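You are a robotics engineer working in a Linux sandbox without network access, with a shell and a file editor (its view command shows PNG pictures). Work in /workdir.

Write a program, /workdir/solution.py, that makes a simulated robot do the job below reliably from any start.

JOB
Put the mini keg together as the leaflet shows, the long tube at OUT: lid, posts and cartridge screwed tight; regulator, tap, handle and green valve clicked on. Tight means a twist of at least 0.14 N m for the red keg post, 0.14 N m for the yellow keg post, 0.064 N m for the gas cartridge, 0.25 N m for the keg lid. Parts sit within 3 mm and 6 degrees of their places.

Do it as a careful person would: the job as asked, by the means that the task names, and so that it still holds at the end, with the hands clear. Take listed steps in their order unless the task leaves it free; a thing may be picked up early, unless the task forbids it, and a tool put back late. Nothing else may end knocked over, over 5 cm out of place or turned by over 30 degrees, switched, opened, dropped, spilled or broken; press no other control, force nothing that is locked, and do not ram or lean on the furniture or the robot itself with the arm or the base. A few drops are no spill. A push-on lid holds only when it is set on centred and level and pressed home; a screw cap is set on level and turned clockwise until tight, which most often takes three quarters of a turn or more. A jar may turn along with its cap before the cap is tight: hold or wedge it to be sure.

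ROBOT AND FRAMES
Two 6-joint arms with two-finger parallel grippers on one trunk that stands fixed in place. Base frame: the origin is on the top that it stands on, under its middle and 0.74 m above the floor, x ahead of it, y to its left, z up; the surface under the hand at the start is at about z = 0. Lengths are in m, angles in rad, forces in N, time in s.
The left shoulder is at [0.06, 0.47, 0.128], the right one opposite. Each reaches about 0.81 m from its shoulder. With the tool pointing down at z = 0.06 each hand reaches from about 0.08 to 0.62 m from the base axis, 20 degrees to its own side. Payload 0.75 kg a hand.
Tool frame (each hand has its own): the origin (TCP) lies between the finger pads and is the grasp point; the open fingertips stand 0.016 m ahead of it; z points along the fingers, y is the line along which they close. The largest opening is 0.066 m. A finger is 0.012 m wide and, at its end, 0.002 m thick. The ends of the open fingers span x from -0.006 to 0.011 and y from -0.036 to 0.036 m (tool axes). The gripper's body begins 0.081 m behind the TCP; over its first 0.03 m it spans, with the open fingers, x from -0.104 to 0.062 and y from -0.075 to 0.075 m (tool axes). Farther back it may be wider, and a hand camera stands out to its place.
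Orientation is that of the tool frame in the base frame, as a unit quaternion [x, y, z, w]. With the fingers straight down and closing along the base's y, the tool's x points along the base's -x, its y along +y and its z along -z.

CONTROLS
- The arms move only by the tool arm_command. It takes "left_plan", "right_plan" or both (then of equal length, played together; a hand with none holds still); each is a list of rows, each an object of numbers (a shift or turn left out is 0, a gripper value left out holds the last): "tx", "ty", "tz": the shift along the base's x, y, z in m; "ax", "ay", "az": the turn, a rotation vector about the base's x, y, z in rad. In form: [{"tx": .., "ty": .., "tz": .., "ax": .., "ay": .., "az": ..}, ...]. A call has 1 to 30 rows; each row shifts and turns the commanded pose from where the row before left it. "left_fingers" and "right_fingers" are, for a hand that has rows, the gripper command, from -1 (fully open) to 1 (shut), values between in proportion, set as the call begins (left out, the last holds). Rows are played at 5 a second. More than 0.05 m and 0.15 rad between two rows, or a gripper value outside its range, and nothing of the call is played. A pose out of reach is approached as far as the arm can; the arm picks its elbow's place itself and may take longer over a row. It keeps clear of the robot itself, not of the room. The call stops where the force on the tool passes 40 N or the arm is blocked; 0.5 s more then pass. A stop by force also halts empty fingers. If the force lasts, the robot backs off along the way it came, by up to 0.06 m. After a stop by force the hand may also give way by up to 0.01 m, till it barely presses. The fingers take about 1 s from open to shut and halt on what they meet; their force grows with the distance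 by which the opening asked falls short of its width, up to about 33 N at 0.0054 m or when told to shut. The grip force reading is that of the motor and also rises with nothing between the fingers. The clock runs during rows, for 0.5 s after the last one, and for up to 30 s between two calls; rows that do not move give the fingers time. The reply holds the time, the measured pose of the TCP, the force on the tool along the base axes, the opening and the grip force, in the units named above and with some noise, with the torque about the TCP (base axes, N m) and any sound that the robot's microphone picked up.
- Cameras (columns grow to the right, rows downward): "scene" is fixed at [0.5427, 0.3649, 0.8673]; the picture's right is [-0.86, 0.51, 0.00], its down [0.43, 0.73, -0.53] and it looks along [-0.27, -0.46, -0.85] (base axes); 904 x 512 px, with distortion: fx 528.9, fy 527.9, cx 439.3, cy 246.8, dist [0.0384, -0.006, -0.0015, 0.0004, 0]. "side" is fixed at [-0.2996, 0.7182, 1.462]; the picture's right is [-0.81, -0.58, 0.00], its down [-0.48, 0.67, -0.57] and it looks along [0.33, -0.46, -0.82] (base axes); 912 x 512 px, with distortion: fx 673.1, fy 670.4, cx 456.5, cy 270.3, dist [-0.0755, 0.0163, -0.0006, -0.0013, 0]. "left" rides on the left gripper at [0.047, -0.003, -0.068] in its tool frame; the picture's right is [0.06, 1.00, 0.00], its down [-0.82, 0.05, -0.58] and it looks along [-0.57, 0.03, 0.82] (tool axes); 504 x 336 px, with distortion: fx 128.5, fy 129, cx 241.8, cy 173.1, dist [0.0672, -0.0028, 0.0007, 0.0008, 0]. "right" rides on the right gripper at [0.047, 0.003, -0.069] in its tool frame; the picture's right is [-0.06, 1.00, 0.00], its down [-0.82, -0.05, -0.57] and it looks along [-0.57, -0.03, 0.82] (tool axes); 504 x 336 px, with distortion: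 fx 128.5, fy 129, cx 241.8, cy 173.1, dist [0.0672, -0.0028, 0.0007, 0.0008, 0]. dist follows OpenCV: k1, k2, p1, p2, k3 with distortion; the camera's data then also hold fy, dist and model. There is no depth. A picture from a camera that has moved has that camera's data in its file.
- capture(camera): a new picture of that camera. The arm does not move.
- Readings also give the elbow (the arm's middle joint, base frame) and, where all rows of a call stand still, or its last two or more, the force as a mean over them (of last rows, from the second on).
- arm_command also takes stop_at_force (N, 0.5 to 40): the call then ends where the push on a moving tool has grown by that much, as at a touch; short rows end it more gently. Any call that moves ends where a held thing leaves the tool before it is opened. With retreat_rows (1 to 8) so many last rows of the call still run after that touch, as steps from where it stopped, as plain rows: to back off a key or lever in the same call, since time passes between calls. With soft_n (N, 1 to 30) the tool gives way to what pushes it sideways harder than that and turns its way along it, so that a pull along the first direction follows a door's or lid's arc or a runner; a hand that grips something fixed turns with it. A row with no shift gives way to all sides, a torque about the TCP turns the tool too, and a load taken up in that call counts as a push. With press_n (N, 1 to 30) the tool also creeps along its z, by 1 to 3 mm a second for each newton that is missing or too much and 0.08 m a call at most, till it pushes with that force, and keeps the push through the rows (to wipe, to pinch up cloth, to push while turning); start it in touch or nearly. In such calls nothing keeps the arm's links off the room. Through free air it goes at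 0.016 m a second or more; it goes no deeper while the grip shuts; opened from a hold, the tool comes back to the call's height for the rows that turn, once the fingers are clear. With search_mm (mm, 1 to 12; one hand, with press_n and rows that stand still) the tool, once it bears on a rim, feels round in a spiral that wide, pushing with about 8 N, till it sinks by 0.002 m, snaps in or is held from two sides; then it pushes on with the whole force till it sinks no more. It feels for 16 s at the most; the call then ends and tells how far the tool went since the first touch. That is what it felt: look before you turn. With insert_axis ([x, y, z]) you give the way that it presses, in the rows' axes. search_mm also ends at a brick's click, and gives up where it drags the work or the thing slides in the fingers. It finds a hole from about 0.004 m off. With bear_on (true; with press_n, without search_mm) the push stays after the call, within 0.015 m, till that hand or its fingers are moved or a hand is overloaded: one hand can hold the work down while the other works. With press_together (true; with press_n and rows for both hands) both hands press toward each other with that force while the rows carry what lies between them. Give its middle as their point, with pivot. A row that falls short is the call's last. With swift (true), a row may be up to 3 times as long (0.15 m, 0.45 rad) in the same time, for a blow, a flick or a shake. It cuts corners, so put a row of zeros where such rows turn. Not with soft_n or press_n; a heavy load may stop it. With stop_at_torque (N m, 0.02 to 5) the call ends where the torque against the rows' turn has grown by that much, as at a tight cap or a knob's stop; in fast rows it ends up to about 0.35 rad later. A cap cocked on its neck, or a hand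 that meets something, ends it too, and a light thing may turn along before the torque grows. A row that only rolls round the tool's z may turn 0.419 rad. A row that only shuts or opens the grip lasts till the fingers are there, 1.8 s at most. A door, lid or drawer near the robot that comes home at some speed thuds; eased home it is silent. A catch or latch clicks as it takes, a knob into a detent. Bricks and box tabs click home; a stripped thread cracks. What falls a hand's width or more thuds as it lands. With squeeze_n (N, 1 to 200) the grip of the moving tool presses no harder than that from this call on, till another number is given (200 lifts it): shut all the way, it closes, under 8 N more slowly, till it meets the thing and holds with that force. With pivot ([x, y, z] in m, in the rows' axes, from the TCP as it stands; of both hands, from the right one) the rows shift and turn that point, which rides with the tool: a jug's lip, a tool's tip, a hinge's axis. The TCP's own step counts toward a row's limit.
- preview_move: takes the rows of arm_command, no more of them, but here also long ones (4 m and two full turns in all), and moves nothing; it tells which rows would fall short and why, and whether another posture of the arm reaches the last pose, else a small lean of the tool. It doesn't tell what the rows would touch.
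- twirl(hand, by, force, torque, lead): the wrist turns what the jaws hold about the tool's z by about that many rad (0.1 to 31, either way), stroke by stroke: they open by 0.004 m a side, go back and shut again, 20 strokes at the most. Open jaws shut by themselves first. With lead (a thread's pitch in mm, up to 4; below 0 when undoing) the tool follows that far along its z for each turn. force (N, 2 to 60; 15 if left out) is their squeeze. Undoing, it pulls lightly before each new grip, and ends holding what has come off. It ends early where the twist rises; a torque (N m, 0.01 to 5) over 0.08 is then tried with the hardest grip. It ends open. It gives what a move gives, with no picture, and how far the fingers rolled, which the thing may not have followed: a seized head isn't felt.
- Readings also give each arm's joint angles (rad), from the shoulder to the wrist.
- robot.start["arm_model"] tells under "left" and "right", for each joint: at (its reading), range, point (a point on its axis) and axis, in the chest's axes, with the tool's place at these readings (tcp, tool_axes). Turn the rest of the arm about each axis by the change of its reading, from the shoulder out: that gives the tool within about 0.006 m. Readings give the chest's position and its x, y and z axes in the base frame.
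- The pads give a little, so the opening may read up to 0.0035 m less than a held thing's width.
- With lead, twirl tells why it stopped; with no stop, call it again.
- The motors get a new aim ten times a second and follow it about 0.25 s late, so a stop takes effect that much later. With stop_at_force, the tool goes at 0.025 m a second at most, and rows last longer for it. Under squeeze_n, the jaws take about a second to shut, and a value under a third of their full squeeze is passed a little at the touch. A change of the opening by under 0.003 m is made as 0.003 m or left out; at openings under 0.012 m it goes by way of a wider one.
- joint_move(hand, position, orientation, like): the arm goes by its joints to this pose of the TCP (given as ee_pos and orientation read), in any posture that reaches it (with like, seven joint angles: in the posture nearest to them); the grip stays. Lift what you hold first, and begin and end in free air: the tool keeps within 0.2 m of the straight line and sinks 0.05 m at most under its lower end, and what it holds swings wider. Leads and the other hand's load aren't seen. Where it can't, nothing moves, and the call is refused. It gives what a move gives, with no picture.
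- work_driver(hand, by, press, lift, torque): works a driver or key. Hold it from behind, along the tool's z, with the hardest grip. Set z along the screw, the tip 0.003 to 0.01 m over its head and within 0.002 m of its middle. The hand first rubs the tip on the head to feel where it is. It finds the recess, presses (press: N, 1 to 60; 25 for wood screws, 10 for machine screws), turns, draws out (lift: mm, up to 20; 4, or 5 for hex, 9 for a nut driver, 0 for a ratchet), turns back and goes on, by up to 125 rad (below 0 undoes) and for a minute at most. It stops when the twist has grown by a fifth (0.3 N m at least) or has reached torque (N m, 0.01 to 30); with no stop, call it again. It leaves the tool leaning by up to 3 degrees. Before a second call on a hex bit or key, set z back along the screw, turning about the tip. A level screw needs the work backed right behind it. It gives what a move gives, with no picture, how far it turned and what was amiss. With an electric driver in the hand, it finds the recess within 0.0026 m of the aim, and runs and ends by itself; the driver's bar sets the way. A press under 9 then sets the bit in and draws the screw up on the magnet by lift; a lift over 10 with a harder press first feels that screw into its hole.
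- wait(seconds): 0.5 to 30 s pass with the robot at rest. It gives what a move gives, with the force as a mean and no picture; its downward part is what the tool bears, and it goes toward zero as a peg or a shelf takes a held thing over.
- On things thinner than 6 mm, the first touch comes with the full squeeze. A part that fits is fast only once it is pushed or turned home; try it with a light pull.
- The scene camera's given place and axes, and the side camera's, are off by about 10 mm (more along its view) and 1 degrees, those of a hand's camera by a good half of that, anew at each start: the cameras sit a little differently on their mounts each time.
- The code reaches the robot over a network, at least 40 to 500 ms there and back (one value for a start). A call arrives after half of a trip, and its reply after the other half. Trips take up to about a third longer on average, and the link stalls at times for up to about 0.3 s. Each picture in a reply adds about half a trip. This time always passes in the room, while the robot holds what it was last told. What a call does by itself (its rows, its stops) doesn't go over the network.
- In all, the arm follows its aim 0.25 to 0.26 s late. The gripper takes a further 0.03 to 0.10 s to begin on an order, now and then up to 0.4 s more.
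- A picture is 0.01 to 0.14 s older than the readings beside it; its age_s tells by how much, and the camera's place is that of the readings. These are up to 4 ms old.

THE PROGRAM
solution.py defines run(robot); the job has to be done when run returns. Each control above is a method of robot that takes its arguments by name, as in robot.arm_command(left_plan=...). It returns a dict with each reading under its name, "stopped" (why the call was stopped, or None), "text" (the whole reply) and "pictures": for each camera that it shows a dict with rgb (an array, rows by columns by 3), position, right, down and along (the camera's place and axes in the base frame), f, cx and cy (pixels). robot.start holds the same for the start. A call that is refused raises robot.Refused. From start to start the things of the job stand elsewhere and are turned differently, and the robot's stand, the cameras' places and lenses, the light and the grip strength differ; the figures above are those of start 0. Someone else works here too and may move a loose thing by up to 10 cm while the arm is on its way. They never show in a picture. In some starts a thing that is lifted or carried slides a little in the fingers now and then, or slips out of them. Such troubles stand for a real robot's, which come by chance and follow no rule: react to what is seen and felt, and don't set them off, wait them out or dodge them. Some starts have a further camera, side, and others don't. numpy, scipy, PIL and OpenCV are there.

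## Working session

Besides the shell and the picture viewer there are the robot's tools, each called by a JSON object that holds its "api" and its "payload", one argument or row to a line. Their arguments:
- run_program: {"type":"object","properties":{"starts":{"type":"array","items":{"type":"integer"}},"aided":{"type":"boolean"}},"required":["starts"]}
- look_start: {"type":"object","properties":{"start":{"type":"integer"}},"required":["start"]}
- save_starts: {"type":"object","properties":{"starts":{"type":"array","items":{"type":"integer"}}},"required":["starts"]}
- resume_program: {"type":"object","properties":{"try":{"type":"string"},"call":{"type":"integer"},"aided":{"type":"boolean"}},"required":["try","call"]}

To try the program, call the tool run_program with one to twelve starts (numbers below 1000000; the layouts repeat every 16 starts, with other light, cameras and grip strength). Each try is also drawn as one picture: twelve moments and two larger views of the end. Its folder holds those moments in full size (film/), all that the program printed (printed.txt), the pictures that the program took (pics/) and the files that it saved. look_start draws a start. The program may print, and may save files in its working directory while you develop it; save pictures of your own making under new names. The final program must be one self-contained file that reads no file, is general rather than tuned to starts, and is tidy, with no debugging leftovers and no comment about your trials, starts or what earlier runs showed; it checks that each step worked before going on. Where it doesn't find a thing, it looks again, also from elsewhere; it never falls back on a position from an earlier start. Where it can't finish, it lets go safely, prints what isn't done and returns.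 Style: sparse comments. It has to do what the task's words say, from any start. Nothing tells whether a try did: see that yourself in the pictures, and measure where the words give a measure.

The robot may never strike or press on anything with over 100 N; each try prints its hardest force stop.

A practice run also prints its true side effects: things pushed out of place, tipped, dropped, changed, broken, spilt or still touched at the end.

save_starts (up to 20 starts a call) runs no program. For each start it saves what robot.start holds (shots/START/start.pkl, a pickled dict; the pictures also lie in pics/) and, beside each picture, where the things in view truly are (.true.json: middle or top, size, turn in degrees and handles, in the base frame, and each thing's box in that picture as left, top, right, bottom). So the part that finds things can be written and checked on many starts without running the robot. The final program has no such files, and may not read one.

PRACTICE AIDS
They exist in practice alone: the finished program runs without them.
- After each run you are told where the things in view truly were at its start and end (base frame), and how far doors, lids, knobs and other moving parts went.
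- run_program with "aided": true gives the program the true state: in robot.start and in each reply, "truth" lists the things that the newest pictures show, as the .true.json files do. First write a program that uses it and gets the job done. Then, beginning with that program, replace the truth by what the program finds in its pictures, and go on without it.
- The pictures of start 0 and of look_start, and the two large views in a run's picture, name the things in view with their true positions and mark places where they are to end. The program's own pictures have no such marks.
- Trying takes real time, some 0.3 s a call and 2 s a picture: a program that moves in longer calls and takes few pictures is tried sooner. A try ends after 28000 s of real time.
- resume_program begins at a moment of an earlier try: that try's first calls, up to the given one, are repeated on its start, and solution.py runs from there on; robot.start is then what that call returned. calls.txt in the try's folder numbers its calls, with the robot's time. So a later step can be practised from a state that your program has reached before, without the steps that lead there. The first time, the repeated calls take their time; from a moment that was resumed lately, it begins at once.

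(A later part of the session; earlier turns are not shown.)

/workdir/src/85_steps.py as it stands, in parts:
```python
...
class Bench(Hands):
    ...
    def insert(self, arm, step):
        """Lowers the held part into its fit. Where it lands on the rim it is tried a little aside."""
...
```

```bash
cd /workdir; cat src/60_survey.py src/65_scene.py src/70_plan.py
```

```text
# ---------------------------------------------------------------- getting to know the scene

def home_angles(arm):
    return np.array([arm.facing * 0.25, -0.45, 1.75, 0., 1.55, 0.])


def park(arm):
    if effort(arm.q, home_angles(arm)) > 0.3:
        arm.travel(home_angles(arm), rest=0)


def learn_mount(arm):
    for attempt in range(4):
        picture = arm.look()
        picture.free[:] = 1
        mount, score = find_mount(picture, arm.told_mount, arm.opening)
        if score > 0.7:
            arm.seen_mount = mount
            return
        arm.travel(home_angles(arm) + [0.3 * attempt * arm.facing, 0.2, -0.1, 0, 0, 0], rest=2)
    raise Trouble(f'the {arm.side} camera does not show its fingers')


def first_sight(arm, guesses):
    for x, y in guesses:
        q, _ = viewpoints(arm, np.array([x, y, DECK * MM]), (0.19, 0.22), range(-60, 31, 15))
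        if len(q):
            arm.travel(q[np.argmin(effort(q, arm.q) + 4 * np.abs(q[:, 4] - 1.3))], rest=2)
            picture = arm.look()
            fit = spot_keg(picture)
            if fit.score > 0.35 and fit.count > 150:
                return picture, fit
    raise Trouble('the keg was not found')


def learn_arm(world, arm, sights, keg, count=10):
    """Looks at the keg from postures that lie far apart and fits the arm's errors to that."""
    arms = world.arms[:world.arms.index(arm) + 1]
    own = [sights[-1][0].q]
    calibrate(arms, sights, keg)
    for k in range(count):
        q, _ = viewpoints(arm, keg.middle, (0.14, 0.17, 0.21), range(-75, 46, 15))
        novelty = effort(q[:, None], np.array(own)).min(1)
        arm.travel(q[np.argmax(np.minimum(novelty, 0.8 + 0.5 * k) - 0.25 * effort(q, arm.q))], rest=2)
        picture = arm.look()
        own.append(picture.q)
        fits = [fit_keg(picture, keg.pose, r) for r in ((8, 6, 4, 3, 2, 1.5), (4, 3, 2, 1.5))]
        fit = max(fits + [spot_keg(picture)] if k < 4 else fits, key=lambda fit: fit.score)
        if fit.score > 0.3:
            sights.append((picture, fit))
            calibrate(arms, sights, keg)
    for k, (picture, _) in enumerate(sights):
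        picture.arm.place_camera(picture)
        sights[k] = picture, fit_keg(picture, keg.pose, (3, 2, 1.5))
    return calibrate(arms, sights, keg)


def flat_pose(T):
    return frame(turn(Z, np.arctan2(T[1, 0], T[0, 0])), T[:3, 3] * [1, 1, 0])


def get_ready(world):
    unknown = obstacle('unseen', box((0, -700, 0), (700, 700, 140)), box((480, -700, 0), (700, 700, 300)))
    world.things.append(unknown)
    for arm in world.arms:
        learn_mount(arm)
    park(world.arms[1])
    sights, keg = [], None
    for arm in world.arms:
        guesses = [keg.middle[:2]] * 2 if keg else [(0.3, -0.1), (0.3, -0.3), (0.3, 0.05)]
        sights.append(first_sight(arm, guesses))
        if keg is None:
            keg = Thing(KEG, flat_pose(sights[0][1].pose))
            world.things.append(keg)
        miss = learn_arm(world, arm, sights, keg)
        note(arm.side, 'calib', np.median(miss), miss.max(), len(miss), min(f.score for _, f in sights))
        park(arm)
    return keg, unknown


def survey(world, keg, arms, low, high, most, enough=2.2, distances=(0.26, 0.3), room=0.03):
    """Pictures of a patch of the table, taken till every spot was seen well from several places."""
    spots = grid(np.arange(low[0], high[0], 0.025), np.arange(low[1], high[1], 0.025), [0.01])
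    spots = spots[np.min([t.distance(spots) for t in world.things if t.kind.name != 'unseen'], axis=0) > 0.01]
    targets = grid(*(np.linspace(a, b, int((b - a) / 0.11) + 3)[1:-1] for a, b in zip(low, high)), [0])
    seen, pictures = np.zeros(len(spots)), []
    for arm in arms:
        park(world.other(arm))
        lens = arm.look()
        q = np.vstack([viewpoints(arm, target, distances, (-20, 0, 20), room, headings=9)[0]
                       for target in targets])
        gains = []
        for lens.pose in arm.tool(q) @ arm.mount():
            way = spots - lens.eye
            behind = KEG_BULK.hit(carry(inverse(keg.pose), lens.eye), unit(way)) < norm(way)
            gains.append((lens.shows(lens.project(spots)) & ~behind) * (0.3 / norm(way)) ** 2
                         * ramp(-unit(way)[:, 2], 0.6, 0.85))
        gains, taken = np.array(gains).reshape(-1, len(spots)), [arm.q + 9]
        own = norm(spots - arm.shoulder) < norm(spots - world.other(arm).shoulder) + 0.1
        for _ in range(most if len(q) else 0):
            want = np.maximum(enough - seen, 0) * (own | (arm is arms[-1]))
            fresh = ramp(effort(q[:, None], np.array(taken)).min(1), 0, 0.8)
            worth = np.minimum(gains, want) @ want * fresh
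            k = np.argmax(worth / (2.5 + effort(q, arm.q)))
            if worth[k] < 6:
                break
            arm.travel(q[k], rest=2)
            pictures.append(arm.look())
            seen += gains[k]
            taken.append(q[k])
        park(arm)
    return pictures


def close_views(world, point, count=3):
    """Pictures of a point from nearby, from sides that lie apart."""
    blockers, options = blockers_of(world.things), []
    for arm in world.arms:
        q, eyes = viewpoints(arm, point, (0.14, 0.17), (-45, -30, -15, 0, 15, 30), 0.02)
        free = [not hidden(eye, point + ring(0.012, 5, 0.012), [b for b in blockers if b[0] is KEG.bodies]).any()
                for eye in eyes]
        options.append((arm, q[free], eyes[free]))
    arm, q, eyes = max(options, key=lambda o: len(o[1]) * (1.5 if effort(o[0].q, home_angles(o[0])) > 0.3 else 1))
    park(world.other(arm))
    pictures = []
    for _ in range(count if len(q) else 0):
        apart = np.min([angle_between(eyes - point, p.eye - point) for p in pictures] + [np.full(len(q), 0.8)], axis=0)
        arm.travel(q[np.argmax(apart - 0.1 * effort(q, arm.q) - 3 * norm(eyes - point))], rest=2, opening=WIDE)
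        pictures.append(arm.look())
    return pictures
# ---------------------------------------------------------------- keeping track of things

SURE, POSSIBLE = 0.4, 0.28
KEG_DOUBT = np.array([0.004, 0.004, 0.002, 0.01, 0.01, 0.03])


def note(*words):
    pass


def shown(name, picture, *fits):
    pass


class Scene:
    """Where the keg, the parts and everything around them are."""

    def __init__(self, world):
        self.world, self.seated = world, []
        self.keg, unknown = get_ready(world)
        pictures = survey(world, self.keg, world.arms, WORK_LOW, WORK_HIGH, 10)
        world.things.append(Thing(LEAFLET, find_leaflet(pictures, self.keg).pose))
        world.things.remove(unknown)
        ground = Ground(pictures, WORK_LOW, WORK_HIGH, keg=self.keg)
        parts = find_parts([kind for kind in PARTS if kind is not POPPET], ground, world.things)
        for kind in BLOCKS:
            world.things += filter(None, [find_block(kind, ground, world.things, parts)])
        world.things += [part for part in parts if part.score > 0.45]
        world.things += find_parts(self.missing(), ground, world.things, 0.2)
        for part in sorted(self.loose(), key=lambda part: part.middle[1]):
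            part = self.look_near(part.kind, part.middle, part)
            if part and part.score < SURE:
                world.things.remove(part)
        for kind in self.missing():
            self.search(kind, ground)

    def missing(self):
        kinds = list(PARTS)
        for part in self.loose() + self.seated:
            kinds.remove(part.kind)
        return kinds

    def loose(self, kind=None):
        return [thing for thing in self.world.things if isinstance(thing.kind, Part)
                and thing not in self.seated and kind in (None, thing.kind)]

    def near(self, point, without=(), reach=0.15):
        return [t for t in self.world.things if t not in without and t.distance(point) < reach]

    def keg_edges(self, picture, T):
        things, arm = [(KEG, T)] + [(part.kind, T @ part.seat) for part in self.seated], picture.arm
        blockers = [(kind.bodies, pose) for kind, pose in things]
        blockers += [(arm.load.kind.bodies, picture.tool @ arm.grip)] if arm.load else []
        found = [edge_points(picture, kind.bodies, pose, blockers[:k] + blockers[k + 1:], 2.5 if k else 4)
                 for k, (kind, pose) in enumerate(things)]
        return np.vstack([P for P, _ in found]), np.vstack([t for _, t in found])

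    def sight_keg(self, pictures, point=KEG.middle, reach=0.02):
        """The keg's pose as the pictures show it, best near a point of the keg."""
        T = self.keg.pose
        fits = [Fit(pictures, self.keg_edges, T, point, KEG_DOUBT, reaches)
                for reaches in ((3, 2, 1.5), (8, 5, 3, 2, 1.5))]
        fit = max(fits, key=lambda fit: fit.score)
        if fit.score < 0.45:
            moves = frame(p=grid(span(reach, 0.002), span(reach, 0.002), [0]))
            T = likeliest(pictures, functools.partial(rim_of_keg, spacing=6), T, moves)[0]
            for start in likeliest(pictures, self.keg_edges, T, T @ spin(span(45, 1) * DEG) @ inverse(T), 1):
                moved = Fit(pictures, self.keg_edges, start, point, KEG_DOUBT, (3, 2, 1.5))
                fit = moved if moved.score > fit.score + 0.03 else fit
        note('keg', fit.score, fit.count, difference(self.keg.pose, fit.pose, fit.about) * 1e3)
        if fit.score < 0.22 or fit.count < 60:
            raise Trouble('the keg is not where it was')
        self.keg.pose = flat_pose(fit.pose)
        for part in self.seated:
            part.pose = self.keg.pose @ part.seat
        return fit.pose

    def find_keg(self, arm):
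        """Looks down on the whole keg, which may have been moved."""
        park(self.world.other(arm))
        q, _ = viewpoints(arm, self.keg.middle, (0.18, 0.22), range(-45, 16, 15), 0.025)
        if len(q):
            arm.travel(q[np.argmin(effort(q, arm.q) + 2 * np.abs(q[:, 4] - 1.3))], rest=2)
        self.sight_keg([arm.look()], reach=0.11)

    def spot(self, kind, pictures, place, reach, without=None):
        """The best guess at a part round a place, on the table or on the keg."""
        known = [thing for thing in self.world.things if thing is not without]
        low, high = np.maximum(place[:2] - reach, WORK_LOW - 0.05), np.minimum(place[:2] + reach, WORK_HIGH + 0.05)
        found = find_parts([kind], Ground(pictures, low, high, keg=self.keg), known, POSSIBLE)
        if place[2] > DECK * MM:
            middle = self.keg.middle[:2]
            for level, reach in ((DECK * MM, 0.085), (LID_TOP * MM, 0.03)):
                found += find_parts([kind], Ground(pictures, middle - reach, middle + reach, level), known, POSSIBLE)
        return max(found, key=lambda guess: guess.score, default=None)

    def look_near(self, kind, place, old=None):
        """Looks closely for a part at or near a place; what it finds replaces old."""
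        for _ in range(3):
            pictures = close_views(self.world, place)
            guess = self.spot(kind, pictures, place, 0.04, old)
            if not guess or guess.score < SURE:
                guess = self.spot(kind, pictures, place, 0.14, old)
            if old:
                self.world.things.remove(old)
            if not guess:
                note('look', kind.name, place * 1e3, 'NOTHING')
                return None
            guess.score = refit(guess, pictures, blockers_of(self.near(guess.middle)))
            note('look', kind.name, place * 1e3, guess.score, guess.middle * 1e3, guess.pose[2, 2], guess)
            shown('look', pictures[-1], (kind, guess.pose))
            self.world.things.append(guess)
            if norm((guess.middle - place)[:2]) < 0.035:
                break
            old, place = guess, guess.middle
        return guess

    def search(self, kind, ground=None):
        """Looks for a part all over the table, anew unless its pictures are given, and on the keg."""
        note('SEARCH', kind.name)
        things, places, seen = self.world.things, [], []
        if not ground:
            pictures = survey(self.world, self.keg, self.world.arms, WORK_LOW, WORK_HIGH, 10)
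            ground, places = Ground(pictures, WORK_LOW, WORK_HIGH, keg=self.keg), [self.keg.middle + 0.01 * UP]
        for place in [guess.middle for guess in find_parts([kind] * 3, ground, things, 0.2)] + places:
            part = self.look_near(kind, place)
            if part and part.score > SURE:
                return part
            if part:
                things.remove(part)
                seen.append(part)
        if seen:
            things.append(max(seen, key=lambda part: part.score))
            return things[-1]
# ---------------------------------------------------------------- choosing grasps

HEADINGS = np.arange(24) * 15 * DEG
LEANS = np.arange(-23, 25) * 7.5 * DEG
DEPTHS = np.array([13.5, 11., 8.]) * MM
PAD = np.array([(TIP[0] / MM + x, 0.2 + 0.097 * (16 - z), z) for z in np.arange(16, -30, -2.5)
                for x in np.linspace(min(-6, 0.36 * z - 10.3), max(6, 8.2 - 0.2 * z), 7)]) * MM
BACK_OFF, PLAY, RELEASE = 0.028, 0.014, 0.008


class Grasps:
    """All ways to hold a kind of part, by grip, heading, lean and depth.

    The last grip takes the part by its two ends, which only serves to move it on the table."""

    def __init__(self, kind):
        grips = np.vstack([kind.grips, [kind.height / 2, kind.height, 0]])
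        index = grid(*(np.arange(len(a)) for a in (grips, HEADINGS, LEANS, DEPTHS)))
        self.shape = tuple(index.max(0) + 1)
        height, self.width, aside = grips[index[:, 0]].T
        heading, self.lean, self.depth = HEADINGS[index[:, 1]], LEANS[index[:, 2]], DEPTHS[index[:, 3]]
        self.by_ends = index[:, 0] == len(kind.grips)
        self.point = np.stack([aside * np.sin(heading), -aside * np.cos(heading), height], 1)
        self.axes = turn(X, self.by_ends * np.pi / 2) @ turn(Z, heading)
        self.tool = (frame(self.axes, self.point) @ tool_frame(np.zeros(3), 0., self.lean)
                     @ shift(-TIP[0], 0, -self.depth))
        self.fits = ~self.by_ends | (np.abs(np.sin(heading)) < 0.01) & kind.round & (0.02 < kind.height < 0.056)
        part = Thing(kind, np.eye(4))
        for width in np.unique(self.width[self.fits]):
            own = self.fits & (self.width == width)
            tools = self.tool[own]
            gaps = part.distance(carry(tools, both_fingers(PAD, width))).reshape(len(tools), 2, -1).min(2)
            clear = (part.distance(carry(tools, BODY_BALLS[:, :3])) > BODY_BALLS[:, 3]).all(1)
            self.fits[own] = ((gaps > -0.3 * MM) & (gaps < 1.2 * MM)).all(1) & clear
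        self.cost = 0.5 * (self.depth - DEPTHS[-1]) / (DEPTHS[0] - DEPTHS[-1]) + self.by_ends


@functools.lru_cache(None)
def grasps_of(kind):
    return Grasps(kind)


def posture_cost(arm, q):
    """Grows near the ends of the joints' ranges, with the arm stretched and the forearm rolled."""
    q = q - arm.facing * np.eye(6)[0]
    return (3 * ramp(np.minimum(q - JOINT_LOW, JOINT_HIGH - q).min(-1), 0.25, 0) ** 2
            + 2 * ramp(q[..., 2], 1.1, 0.45) ** 2 + 0.3 * np.abs(q[..., 3]))


def access_cost(arm, tools, widths, play, ways, ignore):
    """How awkward it is to work at these frames, with the fingers from widths to play wider.

    The hand also has to shift by each of the ways."""
    q = arm.solve(np.array([tools] + [frame(p=way) @ tools for way in ways]))
    cost = np.where(arm.reaches(q).all(0), posture_cost(arm, q).max(0), np.inf)
    ignore = [*ignore, arm.world.other(arm)]
    tips = np.flatnonzero(norm(hand_balls(0)[:, :3] - TIP) < 0.02)
    for width in np.unique(widths):
        own = np.flatnonzero(np.isfinite(cost) & (widths == width))
        if len(own):
            centres, radii = arm.balls(q[:, own], min(width + play, WIDE))
            ends = np.concatenate([centres[:, :, tips], arm.balls(q[:1, own], width)[0][:, :, tips]])
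            near = arm.world.room(ends, radii[tips], arm, ignore).min(0)
            far = arm.world.room(np.delete(centres, tips, 2), np.delete(radii, tips), arm, ignore).min(0)
            cost[own] += np.where((near > -MM) & (far > MM),
                                  8 * ramp(near, 2.5 * MM, -MM) ** 2 + 6 * ramp(far, 14 * MM, 0) ** 2, np.inf)
    return cost


def grounded(world, part):
    """The part's pose with the error in its height taken out, and how far it must rise to be free."""
    low = carry(part.pose, part.kind.skin)[:, 2].min()
    for thing in world.things:
        for hole in carry(thing.pose, thing.kind.holes):
            if norm(hole - part.pose[:3, 3]) < 0.008:
                return shift(z=hole[2] - low) @ part.pose, thing.middle[2] - hole[2] + 0.012
    level = min((0, DECK * MM, LID_TOP * MM), key=lambda level: abs(level - low))
    return shift(z=(level - low) * (abs(level - low) < 0.01)) @ part.pose, 0.03 if level else 0.015


def pick_costs(arm, part):
    grasps = grasps_of(part.kind)
    pose, rise = grounded(arm.world, part)
    tools = pose @ grasps.tool
    cost = np.full(len(tools), np.inf)
    own = grasps.fits & (tools[:, 2, 2] < -0.15) & (np.abs(tools[:, 2, 1]) < 0.55)
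    ways = [-BACK_OFF * tools[own, :3, 2], UP * rise]
    cost[own] = (access_cost(arm, tools[own], grasps.width[own], PLAY, ways, [part])
                 + grasps.cost[own] + 4 * np.abs(tools[own, 2, 1]))
    return cost.reshape(grasps.shape)


def place_costs(arm, kind, seat, rise, ignore):
    """By the hand's heading at the seat. Leaning a little to the camera's side shows the seat best."""
    grasps = grasps_of(kind)
    own = ~grasps.by_ends & (np.abs(grasps.lean) < 91 * DEG)
    tools, cost = seat @ grasps.tool[own], np.full(len(own), np.inf)
    ways = [-BACK_OFF * tools[:, :3, 2], UP * rise]
    cost[own] = (access_cost(arm, tools, grasps.width[own], RELEASE, ways, ignore)
                 + 1.5 * (grasps.lean[own] - 0.2) ** 2)
    return cost.reshape(grasps.shape)


class Plan:
    """One of a kind's grasps, for an arm; yaw is how the part will be turned at its seat."""

    def __init__(self, arm, kind, index, cost, yaw=0.):
        grasps = grasps_of(kind)
        k = np.ravel_multi_index(index, grasps.shape)
        self.arm, self.cost, self.yaw = arm, cost, yaw
        self.tool, self.point, self.lean = grasps.tool[k], grasps.point[k], grasps.lean[k]
        self.width, self.axes, self.depth = grasps.width[k], grasps.axes[k], grasps.depth[k]
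        self.opening = min(self.width + PLAY, WIDE)


def cheapest(plans):
    return min(plans, key=lambda plan: plan.cost)


def best_grasp(arm, kind, costs):
    return Plan(arm, kind, np.unravel_index(costs.argmin(), costs.shape), costs.min())


def best_transfer(arm, kind, pick, place, yaw_cost):
    steps = np.arange(len(HEADINGS))
    total = pick[:, :, None] + place[:, None] + yaw_cost[steps - steps[:, None]][..., None, None]
    grip, taken, put, lean, depth = np.unravel_index(total.argmin(), total.shape)
    return Plan(arm, kind, (grip, taken, lean, depth), total.min(), HEADINGS[put - taken])


def free_spots(world, part, count=2):
    """For each arm, roomy places on the table that it reaches with ease."""
    xs, ys = np.arange(0.14, 0.5, 0.01), np.arange(-0.5, 0.24, 0.01)
    cells = grid(xs, ys, [0.01]).reshape(len(xs), -1, 3)
    room = np.min([thing.distance(cells) for thing in world.things if thing is not part], axis=0)
    spots = []
    for arm in world.arms:
        ease = np.minimum(room, 0.11) - 0.3 * np.abs(norm((cells - arm.shoulder)[..., :2]) - 0.38)
        spots += [cells[k] * [1, 1, 0] for k in peaks(ease, count, 8) if room[k] > 0.035]
    return spots


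def on_table(kind, T):
    """The pose T moved to stand on the table at the origin."""
    return shift(*-carry(T, kind.middle)[:2], -carry(T, kind.skin)[:, 2].min()) @ T


def table_poses(world, part, lying):
    """Free places to stand a part on, and to lay it in the way of one pose."""
    kind = part.kind
    rests = [np.eye(4)] if lying[2, 2] > 0.95 else [on_table(kind, lying), np.eye(4)][:1 + int(kind.stands)]
    return [frame(p=spot) @ spin(yaw) @ rest for spot in free_spots(world, part) for rest in rests
            for yaw in ([0] if kind.round and rest[2, 2] > 0.95 else HEADINGS[::3])]


def way_round(world, part, picks, places, yaw_cost):
    """Total cost, grasp and new pose for first moving a part to where it is better taken from."""
    start, kind, ways = part.pose, part.kind, [(np.inf, None, None)]
    for part.pose in table_poses(world, part, kind.rests[0] if start[2, 2] < -0.7 else start):
        again = {arm: pick_costs(arm, part) for arm in world.arms}
        first = cheapest(best_grasp(arm, kind, picks[arm] + again[arm]) for arm in again)
        second = cheapest(best_transfer(arm, kind, again[arm], places[arm], yaw_cost) for arm in again)
        ways.append((first.cost + min(second.cost, 40), first, part.pose))
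    part.pose = start
    return min(ways, key=lambda way: way[0])


def best_stroke(arm, part, height, width):
    """A grasp for screwing a part in, at the start of the longest arc that the hand can turn."""
    best = Plan(arm, part.kind, (0, 0, 0, 0), np.inf)
    best.width, best.opening, best.point = width, min(width + PLAY, WIDE), UP * height
    for lean in span(25, 5) * DEG:
        tools = tool_frame(best.point, HEADINGS, lean) @ shift(z=-DEPTHS[1])
        costs = np.tile(access_cost(arm, part.pose @ tools, np.full(len(tools), width), PLAY,
                                    [UP * 0.012, UP * -0.003], [part]), 2)
        for last, count in itertools.product(range(len(tools)), range(3, len(tools))):
            cost = costs[last:last + count].max() + 30 / count + 8 * abs(lean)
            if cost < best.cost:
                best.cost, best.lean, best.arc = cost, lean, HEADINGS[count - 1]
                best.tool = tools[(last + count - 1) % len(tools)]
    return best
```

```bash
cd /workdir; cat src/80_handle.py src/85_steps.py src/90_run.py
```

```text
# ---------------------------------------------------------------- handling parts

HELD_DOUBT = np.array([1.1 * MM, 0.3 * MM, 1.1 * MM, 0.015, 0.02, 0.05])
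SLID_DOUBT = np.array([4 * MM, 0.3 * MM, 4 * MM, 0.015, 0.15, 0.05])


class Hands(Scene):
    """Takes parts up and sets them down."""

    def sight_load(self, picture):
        """Checks how the part lies in the fingers. A slide has to show clearly to be believed."""
        arm, tool = picture.arm, picture.tool
        kind, plan = arm.load.kind, arm.plan
        T, about = tool @ plan.grip, carry(plan.grip, plan.point)
        edges = edges_of(kind, blockers_of(self.near(T[:3, 3], [arm.load], 0.03)))
        axes = T[:3, :3] @ plan.axes
        fit = Fit([picture], edges, T, plan.point, HELD_DOUBT, (2.5, 2, 1.5), axes, (0.2 * MM, 0.002))
        x, z, tilt = grid(span(9, 1.5) * MM, span(9, 1.5) * MM, span(24, 3) * DEG).T
        moves = tool @ shift(x, 0, z) @ frame(turn(Y, tilt), about) @ frame(p=-about) @ inverse(tool)
        slid = max((Fit([picture], edges, T, plan.point, SLID_DOUBT, (2, 1.5, 1.5), axes, start=start)
                    for start in likeliest([picture], edges, T, moves)), key=lambda fit: fit.score)
        note('load', fit.score, difference(plan.grip, inverse(tool) @ fit.pose, about) * 1e3,
             'slid', slid.score, difference(plan.grip, inverse(tool) @ slid.pose, about) * 1e3, arm.opening * 1e3)
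        if slid.score > fit.score + 0.12:
            fit, plan.grip = slid, inverse(tool) @ slid.pose
        arm.grip = inverse(tool) @ fit.pose
        return fit

    def recheck(self, part, pictures):
        before = part.pose
        score = refit(part, pictures, blockers_of(self.near(part.middle, [part], 0.05)))
        note('fit', score, difference(before, part.pose, part.middle) * 1e3)
        shown('pick', pictures[-1], (part.kind, part.pose))
        if score < POSSIBLE:
            raise Trouble(f'the {part.kind.name} is not where it was')

    def close_in(self, part, plan):
        """Brings the open fingers round a part, looking at it on the way."""
        arm, pictures = plan.arm, []
        blockers = blockers_of(self.near(part.middle, [part], 0.05))

        def look():
            pictures.append(arm.look())
            self.recheck(part, pictures)
            return part.pose @ plan.tool

        goal = part.pose @ plan.tool
        aside = arm.solve(goal @ frame(p=ring(0.04, 8, -0.05)[2:7]))
        aside = aside[arm.reaches(aside, 0.02)]
        eyes = (arm.tool(aside) @ arm.mount())[:, :3, 3]
        free = [not hidden(eye, part.middle + ring(0.008, 4), blockers).any() for eye in eyes]
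        aside = aside[free][arm.room(aside[free]) > 0.012] if any(free) else []
        if len(aside):
            arm.travel(aside[effort(aside, arm.q).argmin()], 2, plan.opening)
            goal = look()
        arm.travel(arm.solve(arm.within_reach(goal @ shift(z=-BACK_OFF))), 2, plan.opening)
        arm.slide(look() @ shift(z=-0.01), rest=2)
        goal = look()
        arm.settle(goal @ shift(z=-0.01), TIP, 0.7 * MM, 2 * MM, 2)
        arm.slide(goal, rest=2)
        return arm.settle(goal, TIP, 0.7 * MM, 1 * MM, 2)

    def grip(self, part, plan, squeeze):
        arm = plan.arm
        arm.set_fingers(0, squeeze)
        note('shut', arm.opening * 1e3, plan.width * 1e3, arm.read('grasp_force'))
        if not -5.5 * MM < arm.opening - plan.width < 2.5 * MM:
            raise Trouble(f'the fingers missed the {part.kind.name}')
        grip = inverse(arm.pose) @ part.pose
        plan.grip = shift(y=-carry(grip, plan.point)[1]) @ grip
        plan.held, plan.origin = arm.opening, part.pose
        arm.load, arm.grip, arm.plan = part, plan.grip, plan

    def pick(self, part, plan):
        arm = plan.arm
        park(self.world.other(arm))
        rise = grounded(self.world, part)[1]
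        note('close', self.close_in(part, plan) * 1e3)
        self.grip(part, plan, part.kind.squeeze)
        arm.slide(arm.within_reach(shift(z=rise + 0.01) @ arm.pose), rest=2)
        picture = arm.look()
        shown('held', picture, (part.kind, self.sight_load(picture).pose))

    def let_go(self, arm):
        part = arm.load
        part.pose = arm.pose @ arm.grip
        arm.load = None
        arm.set_fingers(arm.plan.width + RELEASE)
        arm.withdraw(BACK_OFF)

    def put_down(self, arm, pose):
        arm.travel(arm.solve(arm.within_reach(shift(z=0.025) @ pose @ inverse(arm.grip))), 2)
        self.sight_load(arm.look())
        low = carry(pose, arm.load.kind.skin)[:, 2].min()
        arm.slide(arm.within_reach(shift(z=-low) @ pose @ inverse(arm.grip)), step=0.005, rest=2)
        self.let_go(arm)

    def set_aside(self, arm):
        part, plan = arm.load, arm.plan
        poses = np.array(table_poses(self.world, part, plan.origin))
        costs = access_cost(arm, poses @ inverse(arm.grip), np.full(len(poses), plan.width), PLAY,
                            [UP * 0.025], [part])
        self.put_down(arm, poses[costs.argmin()] if np.isfinite(costs.min()) else plan.origin)

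    def free_hand(self, arm, rise=0.02):
        """After a mishap: notes whether the hand has lost its part, and backs it away from things."""
        arm.relax()
        part = arm.load
        if part and arm.opening < 2.5 * MM:
            part.pose, arm.load = arm.pose @ arm.grip, None
            over_keg = norm((part.middle - self.keg.middle)[:2]) < 0.09 and part.middle[2] > DECK * MM / 2
            part.pose = shift(z=over_keg * DECK * MM + 0.01 - part.middle[2]) @ part.pose
        if arm.load:
            arm.slide(arm.within_reach(shift(z=rise) @ arm.pose), rest=2)
        elif arm.room(arm.q) < 0.02:
            arm.set_fingers(min(arm.opening + PLAY, WIDE))
            arm.withdraw(BACK_OFF)

    def choose(self, part, places, yaw_cost):
        """The best grasp that also serves at the seat; the part is moved first where that helps."""
        arms, kind = self.world.arms, part.kind
        for moves_left in (2, 1, 0):
            picks = {arm: pick_costs(arm, part) for arm in arms}
            plan = cheapest(best_transfer(arm, kind, picks[arm], places[arm], yaw_cost) for arm in arms)
            note('====', kind.name, plan.arm.side, 'cost', plan.cost, 'lean', plan.lean / DEG, 'depth', plan.depth * 1e3,
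                 'at', plan.point * 1e3, 'yaw', plan.yaw / DEG)
            if plan.cost < 7 or not moves_left:
                break
            cost, first, pose = way_round(self.world, part, picks, places, yaw_cost)
            if not cost + 2 < plan.cost:
                break
            note('relay', cost, first.cost, first.arm.side, first.lean / DEG, pose[:3, 3] * 1e3)
            self.pick(part, first)
            self.put_down(first.arm, pose)
        if not np.isfinite(plan.cost):
            raise Trouble(f'no way to take the {kind.name}')
        return plan
# ---------------------------------------------------------------- putting parts on

class Thread:
    """Pitch (mm) and turns of a thread; where the part is held (height and width, mm); the
    squeeze and the push on it (N); and the wrist's torque that shows it to be tight (N m)."""

    def __init__(self, pitch, turns, height, width, squeeze, push, tight):
        self.pitch, self.height, self.width = np.array([pitch, height, width]) * MM
        self.turns, self.squeeze, self.push, self.tight = turns, squeeze, push, tight


class Step:
    """A part's seat on the keg (x, z) and the way there, in mm.

    Counted from the seat, the part is free at clear, meets the narrow fit at mouth, is let go at
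    lift and then stands at rest."""

    def __init__(self, kind, x, z, mouth, lift, rest, clear=0, thread=None, click=False):
        self.kind, self.seat, self.thread, self.click = kind, shift(x * MM, 0, z * MM), thread, click
        self.mouth, self.lift, self.rest, self.clear = np.array([mouth, lift, rest, max(clear, mouth)]) * MM


POST_THREAD = Thread(1.5, 3, 28, 17.4, 200, 2, 0.26)
STEPS = [
    Step(GASKET, 0, 112, 14, 13, 0),
    Step(LID, 0, 118, 8, 4, 4, thread=Thread(2, 2, 10, 53.6, 28, 6, 0.58)),
    Step(VALVE, 0, 125.5, 6.5, 3.5, 3.5, click=True),
    Step(SHORT_TUBE, -PORT_X, 90, 34, 22, 0),
    Step(LONG_TUBE, PORT_X, 20, 104, 24, 0),
    Step(POPPET, -PORT_X, 120, 6, 0, 0),
    Step(POPPET, PORT_X, 120, 6, 0, 0),
    Step(RED_POST, -PORT_X, 112.7, 11.3, 4.5, 4.5, 32, POST_THREAD),
    Step(YELLOW_POST, PORT_X, 112.7, 11.3, 4.5, 4.5, 32, POST_THREAD),
    Step(REGULATOR, -PORT_X, 128, 17.5, 1, 1, click=True),
    Step(TAP, PORT_X, 128, 17.5, 1, 1, click=True),
    Step(CARTRIDGE, -PORT_X, 159, 9, 3, 3, thread=Thread(1, 3, 31, 17.8, 22, 2, 0.15)),
    Step(HANDLE, PORT_X, 158.5, 10.5, 1.5, 1.5, click=True)]
# Where a part is tried, in mm toward the camera and across: a picture tells least along the first.
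TRIES = np.array([(0, 0), (1, 0), (-1, 0), (0, 0), (0, 0.9), (0, -0.9), (2, 0), (-2, 0), (3, 0), (-3, 0)]) * MM


SEAT_DOUBT = np.array([0.7 * MM, 0.7 * MM, 1 * MM, 0.03, 0.03, 0.05])
ATTEMPTS = 7


class Bench(Hands):
    """Puts the parts on the keg."""

    def aim(self, arm):
        """Looks at the held part and the keg; gives the tool frame that has the part in its seat."""
        picture, seat = arm.look(), arm.load.seat
        if abs(arm.opening - arm.plan.held) > 3 * MM:
            raise Trouble(f'the {arm.load.kind.name} has slipped')
        load = self.sight_load(picture)
        keg = self.sight_keg([picture], seat[:3, 3])
        shown('aim', picture, (arm.load.kind, load.pose), (KEG, keg))
        return keg @ seat @ inverse(arm.grip)

    def hover(self, arm, step):
        above = shift(z=step.clear + 0.016) @ self.keg.pose @ arm.load.seat @ inverse(arm.grip)
        arm.travel(arm.solve(arm.within_reach(above)), 2)
        arm.slide(shift(z=step.clear + 0.004) @ self.aim(arm), step=0.004, rest=2, learn=0.8)
        if step.clear > step.mouth:
            home = self.aim(arm)
            arm.settle(shift(z=step.clear + 0.004) @ home, arm.grip[:3, 3], 0.7 * MM, 2 * MM, 3)
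            arm.slide(shift(z=step.mouth + 0.004) @ home, step=0.005, rest=2, learn=0.5)

    def insert(self, arm, step):
        """Lowers the held part into its fit. Where it lands on the rim it is tried a little aside."""
        depth, highest, presses = min(step.mouth - step.rest, 0.008), 0., 0
        for ahead, across in TRIES:
            home, foot = self.aim(arm), arm.grip[:3, 3]
            side = unit(home[:3, 1] * [1, 1, 0])
            home = frame(p=np.cross(UP, side) * ahead + side * across) @ home
            miss = arm.settle(shift(z=step.mouth + 0.003) @ home, foot, 0.3 * MM, 1.5 * MM)
            if step.kind is GASKET:
                return arm.slide(shift(z=step.lift) @ home, step=0.003, rest=2)
            if step.kind is VALVE:
                arm.slide(shift(z=step.mouth - 0.001) @ home, step=0.003, rest=2)
                arm.feel_in(22)
                note('felt', self.world.reading['text'].split('first touch')[-1][:60].replace('\n', ' '))
                depth = 0
            else:
                arm.slide(shift(z=step.mouth - depth - 0.003) @ home, step=0.003, rest=2)
            height = (carry(arm.pose, foot) - carry(home, foot))[2]
            note('try', ahead * 1e3, across * 1e3, 'settled', miss[:3] * 1e3, 'at', (carry(arm.pose, foot) - carry(home, foot)) * 1e3, 'mouth', step.mouth * 1e3, arm.read('wrist_force'))
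            highest = max(highest, height)
            if height < max(step.mouth, highest) - 0.55 * depth or depth < 0.004:
                if step.lift < step.mouth - depth - 0.003:
                    arm.slide(shift(z=step.lift - 0.002) @ home, step=0.006, rest=2)
                if not step.click or self.click(arm):
                    return arm.relax()
                presses += 1
            arm.slide(shift(z=step.mouth + 0.005) @ home, step=0.005, rest=2)
            if presses > 2:
                break
        raise Trouble(f'the {step.kind.name} does not go in')

    def click(self, arm):
        """Presses harder and harder, and once more after the snap."""
        q = arm.q
        for force in (10, 15, 20, 25, 29, 33):
            snapped = self.world.snaps
            arm.press(q, arm.grip[:3, 3], force)
            note('press', force, arm.read('wrist_force'))
            if snapped:
                break
        arm.relax()
        return self.world.snaps

    def pat(self, arm):
        """Pushes the gasket down round the neck with the tips of the open fingers."""
        down = frame(arm.pose[:3, :3], self.keg.middle + UP * 0.005) @ frame(p=-TIP)
        arm.set_fingers(0.045)
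        arm.slide(shift(z=0.02) @ down, rest=2)
        arm.settle(shift(z=0.02) @ down, TIP, 1 * MM, 2 * MM, 2)
        arm.slide(down, step=0.004, rest=2)
        note('pat', (arm.pose[:3, 3] - down[:3, 3]) * 1e3, arm.read('wrist_force'))
        arm.withdraw(BACK_OFF)

    def sits(self, part, step, pictures):
        """Whether the pictures show a part standing in its seat."""
        kind = part.kind
        T = self.sight_keg(pictures, part.seat[:3, 3]) @ part.seat @ shift(z=step.rest)
        blockers = blockers_of(self.near(T[:3, 3], [part], 0.05))
        fit = Fit(pictures, edges_of(kind, blockers), T, kind.middle, SEAT_DOUBT, (2, 1.5), slack=VIEW_SLACK)
        score = merit(kind, fit, pictures, blockers)
        note('sits', kind.name, score, fit.score, fit.count, difference(T, fit.pose, fit.about) * 1e3)
        shown('sits', pictures[-1], (kind, fit.pose))
        return score > 0.12

    def mark_seated(self, part, height):
        part.seat, part.turns, part.jams = part.seat @ shift(z=height), 0., 0
        part.pose = self.keg.pose @ part.seat
        self.seated.append(part)

    def screw(self, part, step):
        """Turns a part clockwise, stroke by stroke, till the torque shows that it is tight."""
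        thread, facing = step.thread, part.pose[:3, :3]
        plan = cheapest(best_stroke(arm, part, thread.height, thread.width) for arm in self.world.arms)
        if not np.isfinite(plan.cost):
            raise Trouble(f'no way to turn the {part.kind.name}')
        arm = plan.arm
        note('stroke', arm.side, plan.cost, plan.arc / DEG, plan.lean / DEG)
        park(self.world.other(arm))
        self.close_in(part, plan)
        while True:
            start, axis = part.pose @ plan.tool, part.pose[:3, 3]

            def sunk(angle):
                return min(thread.pitch * angle / (2 * np.pi), part.seat[2, 3] - step.seat[2, 3])

            def turned(angles):
                q = arm.solve(np.array([nudged(start, np.r_[0, 0, -sunk(a), 0, 0, -a], axis) for a in angles]))
                if not arm.reaches(q, -0.1).all():
                    raise Trouble('out of reach')
                return q

            self.grip(part, plan, thread.squeeze)
            arm.load = None
            angle, tight = self.stroke(arm, part, plan.arc, thread, turned)
            arm.relax()
            arm.set_fingers(plan.opening)
            if tight:
                break
            if part.turns > thread.turns + 1.5:
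                raise Trouble(f'the {part.kind.name} does not get tight')
            arm.follow(turned(np.linspace(angle, 0, int(angle / 0.14) + 2)), rest=2)
            part.seat = shift(z=-sunk(angle)) @ part.seat
            picture = arm.look()
            self.sight_keg([picture], part.seat[:3, 3])
            part.pose = frame(facing, part.pose[:3, 3])
            self.recheck(part, [picture])
            arm.settle(part.pose @ plan.tool, UP * DEPTHS[1], 0.6 * MM, 1.5 * MM, 3)
        part.seat, part.tight = step.seat, True
        arm.withdraw(BACK_OFF)
        self.find_keg(arm)

    def stroke(self, arm, part, arc, thread, turned):
        """How far the held part was turned, and whether it got tight."""
        angle, opening, log, tight = 0., arm.opening, [], False
        while angle < arc - 0.05 and not tight:
            near_end = part.turns > thread.turns - 0.25
            way = np.linspace(angle, min(angle + (0.25 if near_end else 0.5), arc), 7)
            path = turned(way)
            stopped = arm.follow(path[1:], rest=0, force=thread.push, stop_at_torque=0.75 * thread.tight)
            angle = way[-1]
            if stopped:
                angle = np.interp(arm.q[5], path[:, 5], way)
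                arm.follow(turned(angle + np.arange(1, 5) * 0.03), rest=0, force=thread.push)
                angle += 0.12
            part.turns += (angle - way[0]) / (2 * np.pi)
            slipped, torque = arm.opening < opening - 2.5 * MM, arm.read('torque')[2]
            part.jams += (stopped or slipped) and part.turns > thread.turns
            tight = torque > thread.tight or part.jams > 1
            log.append(f'{"S" * int(stopped)}{"X" * int(slipped)}{torque * 100:.0f}/{arm.read("wrist_force")[2]:.0f}')
            if slipped:
                break
        note('stroke', ' '.join(log), arm.opening * 1e3, 'turns', part.turns, tight)
        return angle, tight

    def take(self, part, step):
        """Picks a part up in a way that serves at its seat; gives the arm."""
        arms, kind = self.world.arms, part.kind
        seat = self.keg.pose @ step.seat @ shift(z=step.lift)
        places = {arm: place_costs(arm, kind, seat, step.clear - step.lift + 0.016, [part]) for arm in arms}
        plan = self.choose(part, places, (HEADINGS != 0) * (0. if kind.round else 15.))
        part.seat = step.seat @ spin(plan.yaw)
        self.pick(part, plan)
        return plan.arm

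    def attempt(self, step):
        if not self.part:
            parts = self.loose(step.kind) or [self.search(step.kind)]
            if parts == [None]:
                raise Trouble(f'the {step.kind.name} was not found')
            self.part = max(parts, key=lambda part: part.middle[1])
            self.part.seat = step.seat
        part = self.part
        if part not in self.seated:
            arm = next((arm for arm in self.world.arms if arm.load), None) or self.take(part, step)
            self.hover(arm, step)
            self.insert(arm, step)
            self.let_go(arm)
            if step.kind is GASKET:
                self.pat(arm)
            if not self.sits(part, step, [arm.look()]) and not step.click:
                raise Trouble(f'the {part.kind.name} is not in its seat')
            self.mark_seated(part, 0 if step.click else step.rest)
        if step.thread and not getattr(part, 'tight', False):
            self.screw(part, step)

    def recover(self, step, keep):
        """Frees the hands and looks where the keg and the part now are. keep: go on with a held part."""
        part, arms = self.part, self.world.arms
        seat = self.keg.pose @ step.seat
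        for arm in arms:
            if arm.load and step.click and self.world.snaps:
                self.let_go(arm)
            foot = carry(arm.pose, arm.grip[:3, 3]) - seat[:3, 3] if arm.load else np.ones(3)
            self.free_hand(arm, max(0.02, step.clear + 0.01 - foot[2]) if norm(foot[:2]) < 0.02 else 0.02)
        arm = max(arms, key=lambda arm: effort(arm.q, home_angles(arm)) + 9 * bool(arm.load))
        if arm.load and not (keep and abs(arm.opening - arm.plan.held) < 3 * MM):
            self.set_aside(arm)
        self.find_keg(arm)
        if not part or arm.load or part in self.seated:
            return
        if step.click and self.world.snaps:
            return self.mark_seated(part, 0)
        self.part, seat = None, self.keg.pose @ part.seat
        if norm((part.middle - seat[:3, 3])[:2]) < 0.04 and self.sits(
                part, step, close_views(self.world, carry(seat, UP * part.kind.height))):
            self.part, part.pose = part, self.keg.pose @ part.seat @ shift(z=step.rest)
            if not step.click:
                self.mark_seated(part, step.rest)
        else:
            self.look_near(part.kind, part.middle, part)

    def complete(self, step):
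        self.part, self.world.snaps = None, 0
        for failures in range(ATTEMPTS):
            try:
                if failures:
                    self.recover(step, failures % 2)
                return self.attempt(step)
            except Trouble as trouble:
                note('TROUBLE', trouble)
                if failures == ATTEMPTS - 1:
                    raise
def clear_away(world, bench):
    """Sets down whatever is still held and takes both hands away."""
    for arm in world.arms:
        try:
            if bench:
                bench.free_hand(arm)
            if arm.load:
                bench.set_aside(arm)
            park(arm)
        except Trouble as trouble:
            print(f'The {arm.side} hand could not be cleared: {trouble}')


def run(robot):
    world, bench, left = World(robot), None, list(STEPS)
    try:
        bench = Bench(world)
        while left:
            bench.complete(left[0])
            left.pop(0)
    except Trouble as trouble:
        print(f'Stopped: {trouble}. Not done:', ', '.join(step.kind.name for step in left))
    clear_away(world, bench)
```

```bash
cd /workdir; cat > solution.py <<'E'
import sys; sys.path.insert(0,'/workdir/dev')
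from wrap import whole as run
E
python -c "
import sys; sys.path.insert(0,'dev'); import wrap; print('ok')"; ls runs | tail -5; df -h . | tail -1; free -m
```

```text
ok
039_start51
039_start52
039_start53
039_start55
040_start53
/dev/vda        252G  3.9G   78G   5% /
               total        used        free      shared  buff/cache   available
Mem:            3984         344        3394          13         475        3640
Swap:              0           0           0
```

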